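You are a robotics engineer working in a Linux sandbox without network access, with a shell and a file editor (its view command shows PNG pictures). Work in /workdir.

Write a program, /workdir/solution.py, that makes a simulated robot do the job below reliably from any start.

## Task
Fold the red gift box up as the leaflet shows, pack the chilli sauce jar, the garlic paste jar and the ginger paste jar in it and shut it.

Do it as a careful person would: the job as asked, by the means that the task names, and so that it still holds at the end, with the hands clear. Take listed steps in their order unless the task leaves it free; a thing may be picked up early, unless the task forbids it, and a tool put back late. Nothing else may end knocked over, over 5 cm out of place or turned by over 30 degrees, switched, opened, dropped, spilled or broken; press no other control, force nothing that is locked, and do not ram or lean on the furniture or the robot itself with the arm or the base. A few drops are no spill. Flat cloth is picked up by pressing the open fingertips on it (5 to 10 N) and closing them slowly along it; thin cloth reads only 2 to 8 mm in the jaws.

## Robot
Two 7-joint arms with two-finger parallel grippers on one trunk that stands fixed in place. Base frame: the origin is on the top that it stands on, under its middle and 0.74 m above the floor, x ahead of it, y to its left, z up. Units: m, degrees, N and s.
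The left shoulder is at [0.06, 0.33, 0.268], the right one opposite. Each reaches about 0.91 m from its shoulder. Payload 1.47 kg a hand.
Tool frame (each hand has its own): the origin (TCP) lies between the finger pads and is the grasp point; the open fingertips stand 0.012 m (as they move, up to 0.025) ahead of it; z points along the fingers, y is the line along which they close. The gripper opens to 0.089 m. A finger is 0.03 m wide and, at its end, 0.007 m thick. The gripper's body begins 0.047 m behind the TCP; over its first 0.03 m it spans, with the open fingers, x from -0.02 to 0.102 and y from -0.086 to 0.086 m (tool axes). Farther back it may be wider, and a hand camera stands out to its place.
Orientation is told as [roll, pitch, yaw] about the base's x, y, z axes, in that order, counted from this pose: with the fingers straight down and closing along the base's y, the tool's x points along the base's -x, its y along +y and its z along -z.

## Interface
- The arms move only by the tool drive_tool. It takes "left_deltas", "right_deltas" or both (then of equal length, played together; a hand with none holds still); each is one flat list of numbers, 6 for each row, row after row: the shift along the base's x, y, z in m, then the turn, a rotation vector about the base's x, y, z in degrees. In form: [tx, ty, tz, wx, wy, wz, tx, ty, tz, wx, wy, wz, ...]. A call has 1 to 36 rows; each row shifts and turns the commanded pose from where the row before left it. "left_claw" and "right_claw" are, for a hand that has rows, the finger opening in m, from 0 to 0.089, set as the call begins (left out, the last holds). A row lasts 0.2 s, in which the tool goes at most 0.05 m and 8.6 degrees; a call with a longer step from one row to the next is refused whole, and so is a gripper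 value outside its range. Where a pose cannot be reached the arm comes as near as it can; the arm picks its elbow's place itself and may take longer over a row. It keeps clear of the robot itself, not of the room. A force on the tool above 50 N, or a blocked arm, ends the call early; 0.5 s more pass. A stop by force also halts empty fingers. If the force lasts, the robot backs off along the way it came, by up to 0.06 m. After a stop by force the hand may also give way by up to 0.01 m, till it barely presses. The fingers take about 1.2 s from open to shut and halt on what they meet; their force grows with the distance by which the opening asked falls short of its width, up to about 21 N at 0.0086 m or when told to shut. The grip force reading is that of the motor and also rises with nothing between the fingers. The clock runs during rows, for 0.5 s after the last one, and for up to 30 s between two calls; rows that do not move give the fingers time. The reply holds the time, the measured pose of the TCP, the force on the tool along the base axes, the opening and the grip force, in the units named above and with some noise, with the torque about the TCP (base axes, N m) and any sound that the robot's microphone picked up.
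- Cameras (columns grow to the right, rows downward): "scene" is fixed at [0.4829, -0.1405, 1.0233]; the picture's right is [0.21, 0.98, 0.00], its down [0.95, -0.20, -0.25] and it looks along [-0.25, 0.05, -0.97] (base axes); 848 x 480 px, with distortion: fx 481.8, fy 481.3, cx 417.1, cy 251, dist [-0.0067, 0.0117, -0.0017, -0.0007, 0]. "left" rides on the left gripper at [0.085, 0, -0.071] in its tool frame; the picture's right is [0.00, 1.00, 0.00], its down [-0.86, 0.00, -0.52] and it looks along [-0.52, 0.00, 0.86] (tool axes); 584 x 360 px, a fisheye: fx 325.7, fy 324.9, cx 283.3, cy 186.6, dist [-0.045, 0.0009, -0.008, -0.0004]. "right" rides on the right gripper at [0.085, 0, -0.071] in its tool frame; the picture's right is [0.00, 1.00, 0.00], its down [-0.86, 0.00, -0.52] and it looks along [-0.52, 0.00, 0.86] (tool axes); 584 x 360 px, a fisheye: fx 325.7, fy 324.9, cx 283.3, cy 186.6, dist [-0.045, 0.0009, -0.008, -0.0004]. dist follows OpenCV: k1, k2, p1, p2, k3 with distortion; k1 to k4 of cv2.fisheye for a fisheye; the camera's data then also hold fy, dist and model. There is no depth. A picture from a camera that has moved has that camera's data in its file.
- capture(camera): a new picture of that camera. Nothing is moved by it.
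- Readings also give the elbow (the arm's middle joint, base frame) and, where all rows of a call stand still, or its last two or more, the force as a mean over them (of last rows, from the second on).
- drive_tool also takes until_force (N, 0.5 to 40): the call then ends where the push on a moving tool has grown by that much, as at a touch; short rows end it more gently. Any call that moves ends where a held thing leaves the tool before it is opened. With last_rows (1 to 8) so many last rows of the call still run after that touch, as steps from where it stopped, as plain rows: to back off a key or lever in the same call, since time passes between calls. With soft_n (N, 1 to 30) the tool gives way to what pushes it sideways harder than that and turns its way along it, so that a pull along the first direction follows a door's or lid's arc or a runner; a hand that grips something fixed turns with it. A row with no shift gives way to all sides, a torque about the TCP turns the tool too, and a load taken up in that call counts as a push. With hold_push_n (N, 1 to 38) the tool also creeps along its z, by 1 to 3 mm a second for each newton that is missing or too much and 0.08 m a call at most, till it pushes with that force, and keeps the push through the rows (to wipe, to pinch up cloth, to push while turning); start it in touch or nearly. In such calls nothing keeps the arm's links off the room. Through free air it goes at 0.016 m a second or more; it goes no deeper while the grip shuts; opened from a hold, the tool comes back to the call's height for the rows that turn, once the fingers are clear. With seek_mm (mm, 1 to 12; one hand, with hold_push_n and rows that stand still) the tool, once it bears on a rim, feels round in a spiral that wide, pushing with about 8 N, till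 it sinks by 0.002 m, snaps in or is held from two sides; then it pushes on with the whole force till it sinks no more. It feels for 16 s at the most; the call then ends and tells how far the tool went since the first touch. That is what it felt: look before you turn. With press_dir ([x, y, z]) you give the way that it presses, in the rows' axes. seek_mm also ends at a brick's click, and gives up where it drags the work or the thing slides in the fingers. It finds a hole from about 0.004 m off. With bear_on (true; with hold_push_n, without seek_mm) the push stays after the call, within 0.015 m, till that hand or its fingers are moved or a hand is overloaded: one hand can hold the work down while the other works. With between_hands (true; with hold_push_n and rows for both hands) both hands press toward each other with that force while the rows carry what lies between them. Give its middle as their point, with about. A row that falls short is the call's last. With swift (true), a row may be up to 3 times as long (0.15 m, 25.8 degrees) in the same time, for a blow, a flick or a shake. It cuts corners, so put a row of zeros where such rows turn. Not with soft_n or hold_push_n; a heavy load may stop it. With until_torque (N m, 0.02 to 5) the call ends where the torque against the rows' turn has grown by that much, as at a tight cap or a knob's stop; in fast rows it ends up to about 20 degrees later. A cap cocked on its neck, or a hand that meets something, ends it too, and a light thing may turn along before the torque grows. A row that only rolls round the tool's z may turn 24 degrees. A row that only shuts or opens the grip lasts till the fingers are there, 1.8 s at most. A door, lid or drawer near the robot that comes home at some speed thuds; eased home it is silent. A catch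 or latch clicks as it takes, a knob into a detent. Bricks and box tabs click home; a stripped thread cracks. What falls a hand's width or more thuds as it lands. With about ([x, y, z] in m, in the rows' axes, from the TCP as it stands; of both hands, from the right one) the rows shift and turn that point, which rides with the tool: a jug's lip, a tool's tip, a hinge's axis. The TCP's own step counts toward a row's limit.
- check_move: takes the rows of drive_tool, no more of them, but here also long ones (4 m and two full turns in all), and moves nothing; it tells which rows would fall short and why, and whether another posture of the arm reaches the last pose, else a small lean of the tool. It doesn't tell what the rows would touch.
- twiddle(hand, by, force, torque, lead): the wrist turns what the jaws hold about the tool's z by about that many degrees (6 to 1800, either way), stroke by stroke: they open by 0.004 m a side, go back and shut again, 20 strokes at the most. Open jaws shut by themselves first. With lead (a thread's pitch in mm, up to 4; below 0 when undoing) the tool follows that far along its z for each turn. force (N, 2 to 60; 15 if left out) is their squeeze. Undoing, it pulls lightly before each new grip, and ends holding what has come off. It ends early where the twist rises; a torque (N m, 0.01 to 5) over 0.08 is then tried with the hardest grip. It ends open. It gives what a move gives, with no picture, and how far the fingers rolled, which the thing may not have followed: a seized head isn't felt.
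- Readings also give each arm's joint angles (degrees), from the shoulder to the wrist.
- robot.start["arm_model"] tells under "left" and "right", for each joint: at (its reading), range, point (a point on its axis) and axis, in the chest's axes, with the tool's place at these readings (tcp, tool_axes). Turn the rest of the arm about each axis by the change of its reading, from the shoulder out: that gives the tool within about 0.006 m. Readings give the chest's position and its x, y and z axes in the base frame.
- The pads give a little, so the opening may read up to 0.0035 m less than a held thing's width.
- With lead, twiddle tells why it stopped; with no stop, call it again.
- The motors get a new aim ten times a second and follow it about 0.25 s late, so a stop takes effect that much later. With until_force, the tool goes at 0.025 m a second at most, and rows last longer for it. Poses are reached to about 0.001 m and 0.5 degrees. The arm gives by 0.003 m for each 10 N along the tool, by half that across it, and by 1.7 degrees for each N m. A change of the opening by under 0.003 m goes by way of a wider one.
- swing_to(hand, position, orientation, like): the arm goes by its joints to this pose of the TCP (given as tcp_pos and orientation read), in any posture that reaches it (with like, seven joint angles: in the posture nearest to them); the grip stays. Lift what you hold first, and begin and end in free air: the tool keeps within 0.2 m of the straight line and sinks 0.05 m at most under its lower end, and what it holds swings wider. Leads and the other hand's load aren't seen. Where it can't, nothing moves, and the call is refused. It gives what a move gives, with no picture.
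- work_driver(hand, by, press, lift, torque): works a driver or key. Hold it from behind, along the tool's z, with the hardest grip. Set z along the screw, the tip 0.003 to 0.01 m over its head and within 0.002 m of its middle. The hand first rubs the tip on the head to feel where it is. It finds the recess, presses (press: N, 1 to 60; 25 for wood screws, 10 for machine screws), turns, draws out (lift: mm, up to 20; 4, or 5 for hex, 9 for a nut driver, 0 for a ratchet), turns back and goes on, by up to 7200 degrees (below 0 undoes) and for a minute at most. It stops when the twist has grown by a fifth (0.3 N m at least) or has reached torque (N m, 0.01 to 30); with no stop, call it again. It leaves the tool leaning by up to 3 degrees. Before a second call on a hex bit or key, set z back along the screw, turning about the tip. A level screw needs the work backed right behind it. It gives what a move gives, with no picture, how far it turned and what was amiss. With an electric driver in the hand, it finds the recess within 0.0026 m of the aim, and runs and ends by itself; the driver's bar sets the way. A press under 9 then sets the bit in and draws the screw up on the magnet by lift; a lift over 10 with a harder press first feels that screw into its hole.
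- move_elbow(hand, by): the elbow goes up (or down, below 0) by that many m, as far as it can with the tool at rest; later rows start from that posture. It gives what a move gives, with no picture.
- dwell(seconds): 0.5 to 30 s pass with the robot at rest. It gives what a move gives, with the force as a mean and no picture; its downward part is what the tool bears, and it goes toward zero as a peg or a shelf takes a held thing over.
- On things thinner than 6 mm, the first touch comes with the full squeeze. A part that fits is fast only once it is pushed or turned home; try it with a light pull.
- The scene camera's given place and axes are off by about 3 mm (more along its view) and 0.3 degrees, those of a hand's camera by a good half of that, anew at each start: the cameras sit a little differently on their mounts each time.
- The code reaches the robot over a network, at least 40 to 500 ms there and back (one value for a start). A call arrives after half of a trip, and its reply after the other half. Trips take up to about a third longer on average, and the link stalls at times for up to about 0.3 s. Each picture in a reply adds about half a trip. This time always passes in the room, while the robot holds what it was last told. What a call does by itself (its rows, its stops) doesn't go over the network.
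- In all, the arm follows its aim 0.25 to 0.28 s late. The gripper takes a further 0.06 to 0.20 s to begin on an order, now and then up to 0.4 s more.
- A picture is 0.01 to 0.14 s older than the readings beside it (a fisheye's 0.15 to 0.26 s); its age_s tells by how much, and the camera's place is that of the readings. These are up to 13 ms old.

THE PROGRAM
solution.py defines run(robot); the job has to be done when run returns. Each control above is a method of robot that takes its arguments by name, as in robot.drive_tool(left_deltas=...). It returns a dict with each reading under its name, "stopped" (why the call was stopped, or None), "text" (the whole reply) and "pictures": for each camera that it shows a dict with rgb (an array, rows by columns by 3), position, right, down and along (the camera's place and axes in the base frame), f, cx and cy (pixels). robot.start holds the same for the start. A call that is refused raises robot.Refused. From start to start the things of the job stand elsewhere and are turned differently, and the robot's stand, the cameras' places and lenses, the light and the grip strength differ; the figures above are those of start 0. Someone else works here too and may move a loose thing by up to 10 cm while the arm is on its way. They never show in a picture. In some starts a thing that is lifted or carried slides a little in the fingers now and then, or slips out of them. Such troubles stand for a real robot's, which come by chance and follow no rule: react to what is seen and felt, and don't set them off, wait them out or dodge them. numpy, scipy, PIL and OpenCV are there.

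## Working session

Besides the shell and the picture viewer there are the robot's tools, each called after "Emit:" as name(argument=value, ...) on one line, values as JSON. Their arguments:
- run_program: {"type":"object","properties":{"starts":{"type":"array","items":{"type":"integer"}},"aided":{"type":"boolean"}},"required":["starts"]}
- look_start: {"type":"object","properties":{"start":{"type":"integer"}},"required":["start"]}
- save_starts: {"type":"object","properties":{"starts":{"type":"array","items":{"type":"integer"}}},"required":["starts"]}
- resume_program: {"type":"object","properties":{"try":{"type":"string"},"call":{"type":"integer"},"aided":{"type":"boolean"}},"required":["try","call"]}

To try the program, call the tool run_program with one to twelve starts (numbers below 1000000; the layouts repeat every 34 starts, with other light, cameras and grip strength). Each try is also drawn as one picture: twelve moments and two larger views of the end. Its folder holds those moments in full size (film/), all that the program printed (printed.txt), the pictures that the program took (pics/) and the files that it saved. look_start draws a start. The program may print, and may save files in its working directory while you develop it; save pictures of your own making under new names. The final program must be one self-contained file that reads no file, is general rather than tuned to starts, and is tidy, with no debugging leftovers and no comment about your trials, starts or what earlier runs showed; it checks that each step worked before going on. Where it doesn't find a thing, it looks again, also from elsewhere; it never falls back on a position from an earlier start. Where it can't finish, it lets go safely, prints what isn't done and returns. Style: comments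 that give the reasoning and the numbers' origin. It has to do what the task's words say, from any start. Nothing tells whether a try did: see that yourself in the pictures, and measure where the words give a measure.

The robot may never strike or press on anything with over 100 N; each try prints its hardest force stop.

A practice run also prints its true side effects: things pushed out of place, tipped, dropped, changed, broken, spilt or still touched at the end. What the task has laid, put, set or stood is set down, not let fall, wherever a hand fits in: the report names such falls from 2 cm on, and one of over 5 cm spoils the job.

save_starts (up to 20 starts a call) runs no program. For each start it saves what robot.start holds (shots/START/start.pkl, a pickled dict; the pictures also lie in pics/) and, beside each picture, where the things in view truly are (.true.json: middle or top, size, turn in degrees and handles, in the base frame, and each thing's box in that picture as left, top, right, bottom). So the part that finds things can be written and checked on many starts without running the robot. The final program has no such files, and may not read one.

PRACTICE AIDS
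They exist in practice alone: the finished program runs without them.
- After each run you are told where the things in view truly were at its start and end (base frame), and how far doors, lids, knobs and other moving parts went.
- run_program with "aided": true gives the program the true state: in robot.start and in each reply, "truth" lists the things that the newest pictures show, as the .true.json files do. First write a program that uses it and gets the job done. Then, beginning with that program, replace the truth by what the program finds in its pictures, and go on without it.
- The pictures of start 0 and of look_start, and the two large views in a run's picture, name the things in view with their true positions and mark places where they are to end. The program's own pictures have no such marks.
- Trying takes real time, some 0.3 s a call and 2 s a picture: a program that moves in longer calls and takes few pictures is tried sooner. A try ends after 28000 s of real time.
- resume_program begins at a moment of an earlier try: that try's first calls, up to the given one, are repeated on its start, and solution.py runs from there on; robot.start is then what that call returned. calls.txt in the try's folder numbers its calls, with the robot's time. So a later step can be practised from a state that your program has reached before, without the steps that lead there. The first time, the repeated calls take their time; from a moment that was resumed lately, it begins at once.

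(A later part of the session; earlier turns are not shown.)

```bash
cd /workdir && cat src/a_geometry.py src/b_arms.py src/c_eyes.py
```

```text
"""Fold the red gift box up, pack the three jars in it and shut it.

The blank is a roll-end mailer. Folded card springs back to about 0.575 of the angle that it was
taken to, so whatever has to stay up by itself is first folded well past its place. The steps
follow the leaflet: front and back wall, ears, side walls rolled in till their tabs click; then
the jars; then tuck flap, wings and lid. After each step both hands stand back, and a model of the
card is fitted to the pictures to see where the box is and whether the step took.

Lengths are in mm, angles in degrees and forces in N; metres appear only in calls to the robot.
"""
from typing import NamedTuple

import cv2
import numpy as np
from scipy.spatial.transform import Rotation

UP = np.array([0.0, 0.0, 1.0])
SIGN = {"left": 1, "right": -1}
SHOULDER = {"left": np.array([60.0, 330.0]), "right": np.array([60.0, -330.0])}

# Places on the shut fingers, in tool axes: they end 24.3 ahead of the TCP, 29 wide and 13 thick.
TIP = np.array([0.0, 0.0, 24.3])
FAR_EDGE = np.array([-14.5, 0.0, 24.3])  # the edge away from the hand's camera
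NEAR_EDGE = np.array([14.5, 0.0, 24.3])
TCP = np.zeros(3)


class Trouble(Exception):
    """A step did not go as planned; the hands get clear and it is tried again."""


class Unfinished(Exception):
    """The job cannot go on."""


# ------------------------------------------------------------------------------------------------
# Geometry
# ------------------------------------------------------------------------------------------------

def sin(angle):
    return np.sin(np.radians(angle))


def cos(angle):
    return np.cos(np.radians(angle))


def tan(angle):
    return np.tan(np.radians(angle))


def wrap(angle):
    return (angle + 180) % 360 - 180


def vec(*parts):
    return np.array(parts, float)


def length(vectors):
    return np.linalg.norm(vectors, axis=-1)


def unit(vectors):
    return vectors / np.maximum(length(vectors), 1e-9)[..., None]


def heading(angle):
    return vec(cos(angle), sin(angle), 0)


def rotation(rotvec):
    return Rotation.from_rotvec(rotvec, degrees=True).as_matrix()


def between(first, last, count):
    """Even steps from first (left out) to last."""
    return np.linspace(first, last, count + 1)[1:]


def tool_axes(top, camera):
    """Axes of a hand whose wrist lies towards `top` and whose camera lies towards `camera`."""
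    z = -unit(top)
    x = unit(camera - z * (camera @ z))
    return np.column_stack([x, np.cross(z, x), z])


class Pose(NamedTuple):
    place: np.ndarray
    axes: np.ndarray

    def shifted(self, by):
        return Pose(self.place + by, self.axes)

    def drawn_back(self, by):
        return self.shifted(-by * self.axes[:, 2])

    def turned(self, rotvec, about):
        turn = rotation(rotvec)
        return Pose(about + turn @ (self.place - about), turn @ self.axes)

    def step_to(self, other):
        """Shift and rotation vector that lead to the other pose."""
        turn = Rotation.from_matrix(other.axes @ self.axes.T).as_rotvec(degrees=True)
        return np.r_[other.place - self.place, turn]


# ------------------------------------------------------------------------------------------------
# The box
# ------------------------------------------------------------------------------------------------
# Box axes: u along the long side, v towards the lid, z up, from the middle of the floor's underside.
# All sizes are measured on the flat blank. The card is 3 thick and hinges at mid-thickness.

HALF_CARD = 1.5
WALL_HINGE, WALL = 56.5, 65.0  # front and back wall: v of the hinge, height
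SIDE_HINGE, EAR_HINGE, WING_HINGE = 98.3, 95.0, 87.5  # u of the hinges
SIDE_END = 233.5  # u of the flat side flap's end
LID = 109.4  # from the lid's hinge to the tuck flap's


class Panel(NamedTuple):
    parent: str
    hinge: tuple  # a point (u, v) of the crease
    axis: tuple  # a positive turn about it folds the panel up and in
    outline: list


def blank_panels():
    """The blank's panels, parents first. Names ending in - and + lie towards -u and +u."""
    def mirrored(half):
        return half + [(-u, v) for u, v in reversed(half)]

    def strip(u0, v0, u1, v1):
        return [(u0, -v0), (u1, -v1), (u1, v1), (u0, v0)]

    panels = {
        "floor": Panel("", (0, 0), (0, 0), mirrored([(98.3, -56.5), (98.3, 56.5)])),
        "front": Panel("floor", (0, -56.5), (-1, 0), mirrored([(95, -121.5), (95, -56.5)])),
        "back": Panel("floor", (0, 56.5), (1, 0), mirrored([(95, 56.5), (95, 121.5)])),
        "lid": Panel("back", (0, 121.5), (1, 0), mirrored([(87.5, 121.5), (87.5, 231)])),
        "flap": Panel("lid", (0, 231), (1, 0), mirrored([(82, 231), (82, 280), (70, 292)])),
    }
    ear = [(95, 60), (147, 60), (147, 104), (123, 119), (95, 119)]
    wing = [(87.5, 125), (95, 125), (120, 142), (143, 170), (143, 208), (87.5, 228)]
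    for sign, end in ((-1, "-"), (1, "+")):
        for name, parent, hinge, outline in (
                ("front ear", "front", 95, [(u, -v) for u, v in ear]),
                ("back ear", "back", 95, ear),
                ("wing", "lid", 87.5, wing),
                ("outer", "floor", 98.3, strip(98.3, 57.5, 163.4, 57.5)),
                ("ridge", "outer" + end, 163.4, strip(163.4, 55, 170, 55)),
                ("inner", "ridge" + end, 170, strip(170, 54, 233.5, 51))):
            panels[name + end] = Panel(parent, (sign * hinge, 0), (0, -sign),
                                       [(sign * u, v) for u, v in outline])
    return panels


PANELS = blank_panels()


def panel_places(folds):
    """For each panel the turn and shift that take it from the flat blank to its folded place."""
    places = {"": (np.eye(3), np.zeros(3))}
    for name, panel in PANELS.items():
        fold = rotation(vec(*panel.axis, 0) * folds[name])
        hinge = vec(*panel.hinge, HALF_CARD)
        turn, shift = places[panel.parent]
        places[name] = (turn @ fold, shift + turn @ (hinge - fold @ hinge))
    return places


class Box:
    """Where the box is and how far each crease is folded.

    Every step is written once, for a `worker` hand at -u and a `helper` hand at +u. With
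    side = -1 the u axis is mirrored and the hands change parts.
    """

    def __init__(self, centre, yaw):
        self.centre, self.yaw, self.side = vec(centre[0], centre[1], 0), yaw, 1
        self.folds = dict.fromkeys(PANELS, 0.0)

    def face(self, side):
        """Choose the side to work on; returns (worker, helper)."""
        self.side = side
        return ("right", "left") if side > 0 else ("left", "right")

    def near(self, name):
        """The name of such a panel on the worker's side."""
        return name + ("-" if self.side > 0 else "+")

    @property
    def axes(self):
        return rotation(UP * self.yaw) * [self.side, 1, 1]

    def way(self, direction):
        return self.axes @ np.asarray(direction, float)

    def point(self, place):
        return self.centre + self.way(place)

    def lean(self, to_u, to_v, camera=-90):
        """Fingers down, the wrist leaning by these angles; camera towards 0 = +u, -90 = the front."""
        return tool_axes(self.way([tan(to_u), tan(to_v), 1]), self.way(heading(camera)))

    def put(self, place, axes, part=TIP):
        """The pose that brings this part of the hand to this place of the box."""
        return Pose(self.point(place) - axes @ part, axes)

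    def place_of(self, pose, part=TIP):
        return self.axes.T @ (pose.place + pose.axes @ part - self.centre)


def on_wall(end, angle, u, reach, gap=0.0):
    """A place `gap` outside the back (end = 1) or front (-1) wall's plane, `reach` from its hinge."""
    out = gap + HALF_CARD
    return vec(u, end * (WALL_HINGE + reach * cos(angle) + out * sin(angle)),
               HALF_CARD + reach * sin(angle) - out * cos(angle))


def on_lid(tilt, u, reach, inside=0.0, back_wall=88.0):
    """A place `inside` the lid's mid-plane; the lid's tilt counts forward from upright."""
    return vec(u, WALL_HINGE + WALL * cos(back_wall) - reach * sin(tilt) - inside * cos(tilt),
               HALF_CARD + WALL * sin(back_wall) + reach * cos(tilt) - inside * sin(tilt))


def finger_depth(axes, normal):
    """How far the shut fingertips' nearest corner stands out from their middle along a normal."""
    return np.abs(axes.T @ normal) @ [14.5, 6.5, 0]


# ------------------------------------------------------------------------------------------------
# The arms
# ------------------------------------------------------------------------------------------------

FINGERS_DOWN = np.diag([-1.0, 1.0, -1.0])  # the tool's axes at orientation [0, 0, 0]
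MAX_ROWS = 36


def as_rows(steps):
    return [float(x) for step in steps for x in (*step[:3] / 1000, *step[3:])]


class Arms:
    """Moves by poses instead of by rows, and keeps the latest readings."""

    def __init__(self, robot):
        self.robot = robot
        self.reading = robot.start
        self.clicks = 0
        # Rows count from the commanded pose, which under load is not the measured one.
        self.aim = {hand: self.pose(hand) for hand in SIGN}

    def note(self, reply):
        self.reading = reply
        self.clicks += sum(line.count("click") for line in reply["text"].splitlines()
                           if line.startswith("heard"))

    def pose(self, hand):
        turn = Rotation.from_euler("xyz", self.reading[hand + "_orientation"], degrees=True)
        return Pose(1000 * np.array(self.reading[hand + "_tcp_pos"]), turn.as_matrix() @ FINGERS_DOWN)

    def force(self, hand):
        return np.array(self.reading.get(hand + "_mean force", self.reading[hand + "_wrist_force"]))

    def width(self, hand):
        return 1000 * self.reading[hand + "_width"]

    def go(self, hand, *poses, jaws=None, **options):
        """Move one hand through poses; see move()."""
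        return self.move({hand: list(poses) or [self.aim[hand]]},
                         jaws={} if jaws is None else {hand: jaws}, **options)

    def move(self, paths, jaws=None, step=30, hold=0, touch=None, carrying=False):
        """Move the hands together through their poses, `step` mm a row at most.

        `hold` still rows follow, for the fingers or for a steady force reading. With `touch` the
        move ends where the push has grown by that much; returns whether it ran to its end.
        """
        legs = max(map(len, paths.values()))
        paths = {hand: path + path[-1:] * (legs - len(path)) for hand, path in paths.items()}
        rows, leg_of_row = self.cut_into_rows(paths, step, hold)
        options = {hand + "_claw": float(width) / 1000 for hand, width in (jaws or {}).items()}
        if touch:
            options["until_force"] = touch
        for first in range(0, len(leg_of_row), MAX_ROWS):
            deltas = {hand + "_deltas": as_rows(rows[hand][first:first + MAX_ROWS]) for hand in paths}
            self.note(self.robot.drive_tool(**deltas, **options))
            stopped = self.reading["stopped"]
            if not stopped:
                continue
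            # A stop sets the aims of both hands to where they are, so a pin has to be put back.
            pins = {hand: [aim] for hand, aim in self.aim.items()
                    if hand not in paths and length(aim.place - self.pose(hand).place) > 3}
            self.aim = {hand: self.pose(hand) for hand in SIGN}
            if "held thing" in stopped and not carrying:
                if pins:
                    self.move(pins, step=2)
                # Card that brushes both fingers and leaves them counts as a held thing, too.
                row = first + int(stopped.split("row ")[1].split()[0].strip(",.:;")) - 1
                leg = leg_of_row[min(row, len(leg_of_row) - 1)]
                return self.move({hand: path[leg:] for hand, path in paths.items()},
                                 jaws, step, hold, touch)
            if touch and "held thing" not in stopped:
                return False
            raise Trouble(stopped)
        for hand, path in paths.items():
            self.aim[hand] = path[-1]
            # The arm and its fingers give by up to 0.7 mm for each newton.
            miss = length(self.pose(hand).place - path[-1].place) - 0.7 * length(self.force(hand))
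            if miss > 8:
                self.aim[hand] = self.pose(hand)
                raise Trouble(f"the {hand} hand fell {miss:.0f} mm short")
        return True

    def cut_into_rows(self, paths, step, hold):
        rows, leg_of_row = {hand: [] for hand in paths}, []
        for leg in range(max(map(len, paths.values()))):
            steps = {hand: (path[leg - 1] if leg else self.aim[hand]).step_to(path[leg])
                     for hand, path in paths.items()}
            count = int(np.ceil(max(max(length(s[:3]) / step, length(s[3:]) / 7, 0.5)
                                    for s in steps.values()) - 1e-6))
            for hand in paths:
                rows[hand] += [steps[hand] / count] * count
            leg_of_row += [leg] * count
        for hand in paths:
            rows[hand] += [np.zeros(6)] * hold
        return rows, leg_of_row + leg_of_row[-1:] * hold

    def settle(self):
        """With both hands in free air, mend any offset that a stop has left in their aims."""
        wanted = {hand: [aim] for hand, aim in self.aim.items()
                  if length(aim.place - self.pose(hand).place) > 2.5}
        if wanted:
            self.aim.update({hand: self.pose(hand) for hand in wanted})
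            self.move(wanted, hold=2)

    def swing(self, hand, pose):
        """Go by the joints, into a posture with the elbow up and the last joint near its middle."""
        orientation = Rotation.from_matrix(pose.axes @ FINGERS_DOWN).as_euler("xyz", degrees=True)
        self.note(self.robot.swing_to(hand=hand, position=(pose.place / 1000).tolist(),
                                      orientation=orientation.tolist(), like=[30, 0, 0, 110, 0, 70, 0]))
        self.aim[hand] = self.pose(hand) if self.reading["stopped"] else pose

    def can_follow(self, hand, poses):
        """Whether the arm gets through these poses without meeting its limits or the robot."""
        steps = [a.step_to(b) for a, b in zip([self.aim[hand]] + poses, poses)]
        try:
            verdict = self.robot.check_move(**{hand + "_deltas": as_rows(steps)})
        except self.robot.Refused:
            return False
        return "fall short" not in verdict["text"]

    def press(self, hand, wanted):
        """Build up a push on the card by small steps, till the force on the tool is `wanted`.

        Card slides on the table once the sideways force passes 0.4 of the downward one, so the
        sideways part is kept in proportion all the way. The gains are about half the arm's give.
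        """
        for _ in range(16):
            force = self.force(hand)
            error = wanted - force
            if length(error) < 2.5:
                break
            error[:2] = wanted[:2] * min(1, force[2] / wanted[2]) - force[:2]
            error[2] = np.clip(error[2], -7, 7 if length(error[:2]) < 2 + 0.15 * force[2] else 1)
            self.go(hand, self.aim[hand].shifted(-error * [0.25, 0.25, 0.45]), step=2, hold=2)
        if self.force(hand)[2] < 0.6 * wanted[2]:
            raise Trouble("the card could not be held down")

    def pinch(self, hand, least, most, what):
        self.go(hand, jaws=0, hold=6)
        if not least < self.width(hand) < most:
            raise Trouble(f"the {what} is not in the jaws")


JAR_RADIUS, JAR_HEIGHT = 23.0, 40.0
ROBOT_COLUMNS = ((SHOULDER["left"], 66, 350), (SHOULDER["right"], 66, 350), (vec(-15, 0), 52, 900), (vec(30, 0), 30, 130))
def edge_points(outline, spacing):
    corners=np.array(outline,float); P=[]
    for a,b in zip(corners,np.roll(corners,-1,0)):
        n=max(1,int(length(b-a)/spacing)); P+=list(a+(b-a)*((np.arange(n)+0.5)/n)[:,None])
    return np.array(P),None
class Eyes:
    def __init__(self, robot, arms): self.robot,self.arms=robot,arms
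    def look(self, cameras=("left","right","scene")):
        out=[]
        for c in cameras:
            r=self.robot.capture(camera=c); out.append(r['pictures'][c])
        return out
```

```bash
cd /workdir && cat src/d_bench.py src/g_job.py w/dev.py build.py
```

```text
# ------------------------------------------------------------------------------------------------
# What all steps share
# ------------------------------------------------------------------------------------------------

WRIST = 247  # from the TCP back to the wrist


class Stance(NamedTuple):
    """A hand with level jaws; its camera lies towards `azimuth`, and its wrist leans that way."""
    x: float
    y: float
    z: float
    azimuth: float
    tilt: float

    @property
    def pose(self):
        way = heading(self.azimuth)
        return Pose(vec(self.x, self.y, self.z), tool_axes(way * sin(self.tilt) + UP * cos(self.tilt), way))

    def at(self, z):
        return self._replace(z=z)

    def polar(self, hand):
        """The wrist's distance and bearing from the shoulder, height, twist of the hand, tilt."""
        wrist = vec(self.x, self.y) + WRIST * sin(self.tilt) * heading(self.azimuth)[:2] - SHOULDER[hand]
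        bearing = np.degrees(np.arctan2(wrist[1], wrist[0]))
        return vec(length(wrist), bearing, self.z, wrap(self.azimuth - bearing), self.tilt)


def orbit(hand, first, last):
    """A way round the shoulder. A straight one could fold the arm up or wind up its last joint."""
    first, last = first.polar(hand), last.polar(hand)
    stances = []
    for radius, bearing, z, twist, tilt in between(first, last, 1 + int(max(abs(last - first) / [90, 18, 90, 45, 20]))):
        x, y = SHOULDER[hand] + (radius * heading(bearing) - WRIST * sin(tilt) * heading(bearing + twist))[:2]
        stances.append(Stance(x, y, z, bearing + twist, tilt))
    return stances


def watching(hand):
    """In front of the box and clear of it, with all of it in the hand's camera."""
    return Stance(385, 150 * SIGN[hand], 255, 10 * SIGN[hand], 15)


def aside(hand):
    """Out of the other hand's way, and looking at the table on the hand's own side."""
    return Stance(385, 315 * SIGN[hand], 255, 10 * SIGN[hand], 15)


class Bench:
    """The arms, the cameras and what is known about the things."""

    def __init__(self, robot):
        self.arms = Arms(robot)
        self.eyes = Eyes(robot, self.arms)
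        self.box = None
        self.views = []
        self.latched = set()  # the sides whose tabs have clicked

    def stand_back(self):
        self.arms.move({hand: [watching(hand).pose] for hand in SIGN}, hold=2)
        self.arms.settle()

    def look(self, unsure=()):
        """Bring the box's place up to date, and the folds named as unsure."""
        self.views = self.eyes.look()
        return self.eyes.locate(self.box, self.views, unsure)

    def watch(self, unsure=()):
        self.stand_back()
        if not self.look(unsure):
            self.search_for_box()

    def search_for_box(self):
        views = self.views + self.look_around()
        if not self.eyes.find_box(self.box, views):
            raise Unfinished("the box is not to be seen")

    def look_around(self):
        """Pictures of the whole table: from either side, and from above with the hand turned."""
        self.arms.move({hand: [aside(hand).pose] for hand in SIGN}, hold=2)
        views = self.eyes.look()
        for hand, sign in SIGN.items():
            across = Stance(290, 30 * sign, 300, -120 * sign, -8)
            self.arms.go(hand, *[stance.pose for stance in orbit(hand, aside(hand), across)], hold=2)
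            views += self.eyes.look([hand])
            self.arms.go(hand, *[stance.pose for stance in orbit(hand, across, aside(hand))])
        self.stand_back()
        return views

    def check_box_is_still_there(self):
        """A last look from close by, as someone may have moved the box while the hand was coming."""
        if self.eyes.has_moved(self.box, self.eyes.look()):
            raise Trouble("the box has been moved")

    def get_clear(self):
        """Let go of the card and draw both hands back along their fingers."""
        for hand in SIGN:
            pose = self.arms.pose(hand)
            if pose.place[2] > 200 and pose.place[0] > 300:
                continue
            width = self.arms.width(hand)
            try:
                self.arms.go(hand, self.arms.aim[hand].drawn_back(2), jaws=max(width, 28) if width > 1 else 0, hold=4)
                self.arms.go(hand, pose.drawn_back(90), step=10)
                place, axes = self.arms.aim[hand]
                self.arms.go(hand, Pose(vec(place[0], place[1], max(place[2], 170)), axes), step=20)
            except Trouble as trouble:
                print(f"while getting clear: {trouble}")


# ------------------------------------------------------------------------------------------------
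# The job
# ------------------------------------------------------------------------------------------------

class Step(NamedTuple):
    what: str
    act: callable
    done: callable
    unsure: tuple = ()  # the folds that are measured afresh afterwards
    with_jars: bool = False
    tries: int = 4


class Job(Folding, Packing):
    def steps(self):
        def folded(least, *names):
            return lambda: all(self.box.folds[name] >= least for name in names)

        def ears(side, end):
            names = ("back ear" + end, "front ear" + end)
            return Step("fold the ears in", lambda: self.fold_ears(side), folded(EAR_IN, *names), names)

        def side_wall(side):
            return Step("roll a side wall in", lambda: self.fold_side(side), lambda: side in self.latched)

        return [
            Step("clear the table", self.set_a_jar_aside, lambda: not self.awkward_jars(), (), True, 7),
            Step("raise the front wall", self.raise_front_wall, folded(40, "front"), ("front",), tries=5),
            Step("raise the back wall", self.raise_back_wall, folded(30, "back"), ("back", "front")),
            Step("crease the back wall", self.overfold_back_wall, folded(68, "back"), ("back",)),
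            Step("crease the front wall", self.overfold_front_wall, folded(70, "front"), ("front",)),
            ears(1, "-"), ears(-1, "+"), side_wall(-1), side_wall(1),
            Step("pack the jars", self.pack_a_jar, lambda: len(self.packed) == 3, (), True, 10),
            Step("crease the tuck flap", self.crease_tuck_flap, folded(45, "flap"), ("flap",)),
            Step("shut the lid", self.shut_lid, folded(86, "lid"), ("lid",)),
        ]

    def survey(self):
        """Find the blank and the jars. The flat blank also serves to calibrate the cameras."""
        for hand in SIGN:
            self.arms.swing(hand, aside(hand).pose)
        self.box = Box((0, 0), 0)
        self.stand_back()
        self.views = self.eyes.look()
        views = self.views + self.look_around()
        if not self.eyes.find_box(self.box, views):
            raise Unfinished("the blank is not to be seen")
        self.eyes.calibrate(self.box, views)
        self.note_jars(self.eyes.find_jars(views, self.box))

    def carry_out(self, step):
        """Act and look, till the step is seen to be done."""
        if step.with_jars and (self.latched or len(self.jars) < 3):
            self.find_jars()
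        for _ in range(step.tries):
            if step.done():
                return
            try:
                step.act()
            except (Trouble, self.arms.robot.Refused) as trouble:
                print(f"{step.what}: {trouble}")
                self.get_clear()
            if step.with_jars:
                self.find_jars()
            else:
                self.watch(step.unsure)
        if not step.done():
            raise Unfinished("it did not work in several tries")


def run(robot):
    job = Job(robot)
    to_do = job.steps()
    try:
        job.survey()
        while to_do:
            job.carry_out(to_do[0])
            to_do.pop(0)
    except (Unfinished, Trouble, robot.Refused) as reason:
        job.get_clear()
        print(f"Stopped: {reason}. Not done: {'; '.join(step.what for step in to_do)}.")
        return
    print("The box is folded, packed with the three jars and shut.")

# ======================= development harness (never part of the final file) =======================
import pickle, base64, json, zlib, copy, time as _time
TN={'front wall':'front','back wall':'back','lid':'lid','tuck flap':'flap'}
for _s,_e in (('left','-'),('right','+')):
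    for _a,_b in (('front ear','front ear'),('back ear','back ear'),('lid wing','wing'),('outer wall','outer'),('wall top','ridge'),('inner wall','inner')): TN[_s+' '+_a]=_b+_e
class Spy:
    def __init__(s,r): s.r=r; s.start=r.start; s.Refused=r.Refused; s.truth={}; s.fresh={}; s.shots=[]; s.t=0; s.n=0; s.fmax=0; s.ymax=0
    def __getattr__(s,k):
        def f(**kw):
            o=getattr(s.r,k)(**kw); s.n+=1
            if 'time_s' in o: s.t=o['time_s']
            if 'left_elbow' in o: s.ymax=max(s.ymax,o['left_elbow'][1]); s.last=o
            if k=='capture':
                t={x['name'].replace('red gift box ',''):x for x in o.get('truth') or []}; s.truth.update(t); s.fresh.update(t)
                s.shots.append((kw['camera'],int(o['pictures'][kw['camera']]['rgb'].sum())))
            elif k!='check_move':
                s.fresh={}
                import sys; fr=sys._getframe(1); names=[]
                while fr and len(names)<3:
                    if fr.f_code.co_name not in ('move','go','note','<lambda>','carry_out','run','move_both'): names.append(fr.f_code.co_name)
                    fr=fr.f_back
                with open('trace.txt','a') as tf: tf.write(f"{s.n} {s.t:.0f} {'<'.join(names[:2])} "+' '.join(h[0].upper()+('*' if h+'_deltas' in kw else ' ')+','.join(f'{x*1000:.0f}' for x in o[h+'_tcp_pos'])+' F'+','.join(f'{x:.0f}' for x in o.get(h+'_mean force',o[h+'_wrist_force']))+f" w{o[h+'_width']*1000:.1f}" for h in SIGN)+f" ey{o['left_elbow'][1]*1000:.0f},{o['right_elbow'][1]*1000:.0f} {(o['stopped'] or '')[:60]} |{o['left_joint angles']}{o['right_joint angles']}\n")
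                if o.get('stopped') and 'until_force' not in kw and 'held thing' not in o['stopped']: print('  STOP',s.t,o['stopped'][:90])
                for l in o['text'].split('\n'):
                    if l.startswith('heard'): print('  **',l,s.t)
            return o
        return f
def true_box(t):
    if 'red gift box' not in t: return None
    loc={'left outer wall':(-98.3,0),'right outer wall':(98.3,0),'front wall':(0,-56.5),'back wall':(0,56.5)}
    A=[(0,0)]; W=[t['red gift box']['centre'][:2]]
    for k in loc:
        if k in t: A.append(loc[k]); W.append(t[k]['pivot'][:2])
    A=np.array(A,float)@[1,1j]; W=np.array(W)@[1000,1000j]
    a=np.angle(((W-W.mean())*np.conj(A-A.mean())).sum()+8000*np.exp(1j*np.radians(t['red gift box']['yaw'])))
    c=(W-A*np.exp(1j*a)).mean(); return vec(c.real,c.imag,0),float(np.degrees(a))
def true_folds(t): return {TN[k]:x['now'] for k,x in t.items() if k in TN and 'now' in x}
def short(f): return ' '.join(f"{''.join(w[0] for w in k.rstrip('+-').split())+k[-1]*(k[-1] in '+-') if k!='flap' else 'tf'}={v:.0f}" for k,v in sorted(f.items()) if abs(v)>1.5)
def install(job,spy):
    E=job.eyes; look0=E.look; recs=[]
    def look(*a,**k):
        n=len(spy.shots); v=look0(*a,**k)
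        with open('looks.pkl','ab') as f: pickle.dump(dict(t=spy.t,tag=getattr(job,'tag',''),shots=spy.shots[n:],truth=dict(spy.fresh),reading={k:x for k,x in job.arms.reading.items() if k not in ('pictures','text','truth')},folds=dict(job.box.folds) if job.box else None,box=(job.box.centre,job.box.yaw) if job.box else None),f)
        return v
    E.look=look
    if USE_TRUTH:
        def locate(box,views,unsure=()):
            tb=true_box(spy.fresh) or true_box(spy.truth); box.centre,box.yaw=tb; box.folds.update(true_folds(spy.fresh))
            if 'lid' not in spy.fresh and box.folds['wing-']>80 and 'lid' in unsure: box.folds['lid']=90
            return True
        E.locate=locate; E.find_box=lambda box,views:locate(box,views); E.calibrate=lambda *a:None
        E.has_moved=lambda box,views:bool(true_box(spy.fresh)) and length(true_box(spy.fresh)[0]-box.centre)>8
        def find_jars(views,box,near=None):
            J=[vec(*x['centre'][:2])*1000 for k,x in spy.truth.items() if k.endswith('jar')]
            return J if near is None else sorted(J,key=lambda j:length(j-near))[:1]
        E.find_jars=find_jars
def report(job,spy,tag):
    b=job.box; tb=true_box(spy.fresh); tf=true_folds(spy.fresh)
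    err='' if not tb else ' err %.1f %.1f %.2f'%(*(b.centre-tb[0])[:2],b.yaw-tb[1])
    est={k:b.folds[k] for k in b.folds if not tf or (k in tf and abs(tf[k]-b.folds[k])>4)}
    print(f"[{spy.t:.0f}s] {tag}: box {b.centre[0]:.0f},{b.centre[1]:.0f},{b.yaw:.0f}{'' if USE_TRUTH else err} {short(tf)}{' | est '+short(est) if est and not USE_TRUTH else ''} ey{spy.ymax:.2f}",flush=True); spy.ymax=0
def mark(job,spy,name):
    job.arms.note(spy.dwell(seconds=0.5))
    st={k:v for k,v in job.__dict__.items() if k not in ('arms','eyes','views','box')}
    ey={k:v for k,v in job.eyes.__dict__.items() if k not in ('robot','arms') and not callable(v)}
    blob=base64.b64encode(zlib.compress(pickle.dumps((st,job.box.__dict__,ey,{h:tuple(p) for h,p in job.arms.aim.items()},spy.truth,spy.start['arm_model'])))).decode()
    with open('marks.txt','a') as f: f.write(json.dumps([name,spy.t,blob])+'\n')
def run(robot):
    spy=Spy(robot); first=0
    if RESUME:
        st,bx,ey,aim,spy.truth,spy.start['arm_model']=pickle.loads(zlib.decompress(base64.b64decode(RESUME[2])))
    job=Job(spy); install(job,spy); steps=job.steps()
    if RESUME:
        job.__dict__.update(st); job.box=Box((0,0),0); job.box.__dict__.update(bx); job.eyes.__dict__.update(ey); job.arms.aim={h:Pose(*p) for h,p in aim.items()}; first=int(RESUME[0])
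    else:
        job.tag='survey'; job.survey(); report(job,spy,'survey'); print('jars',np.round(job.jars).astype(int).tolist())
    if 'HOOK' in globals(): HOOK(job,spy)
    try:
        for i in range(first,min(LAST+1,len(steps))):
            job.tag=str(i); mark(job,spy,str(i)); job.carry_out(steps[i]); report(job,spy,f'{i} {steps[i].what}')
            if steps[i].with_jars: print('  jars',np.round(job.jars).astype(int).tolist(),np.round(job.packed).astype(int).tolist())
    except (Unfinished,Trouble,robot.Refused) as e:
        report(job,spy,f'FAILED at {i}: {e}'); job.get_clear()
    print('calls',spy.n,'cpu',round(_time.process_time()))
#!/usr/bin/env python3
# build.py final | build.py [truth] [last=N] [from=RUN:STEP] [hook=file]
import sys,glob,json,os,py_compile
src=''.join(open(f).read() for f in sorted(glob.glob('/workdir/src/*.py'))); a=dict((x.split('=')+[1])[:2] for x in sys.argv[1:])
if 'final' not in a:
    R=None
    if 'from' in a:
        r,k=a['from'].split(':'); d=glob.glob(f'/workdir/runs/{r}*')[0]
        R=[m for m in map(json.loads,open(d+'/marks.txt')) if m[0]==k][-1]
        c=min((c for c in (l.split() for l in open(d+'/calls.txt')) if c[3]=='dwell'),key=lambda c:abs(float(c[1])-R[1])); print('try',d[9:],'call',c[0])
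    src+=open('/workdir/w/dev.py').read()+(open(a['hook']).read() if 'hook' in a else '')+f"\nUSE_TRUTH={'truth' in a}; LAST={a.get('last',99)}; RESUME={R!r}\n"
open('/workdir/solution.py','w').write(src); py_compile.compile('/workdir/solution.py',doraise=True)
```

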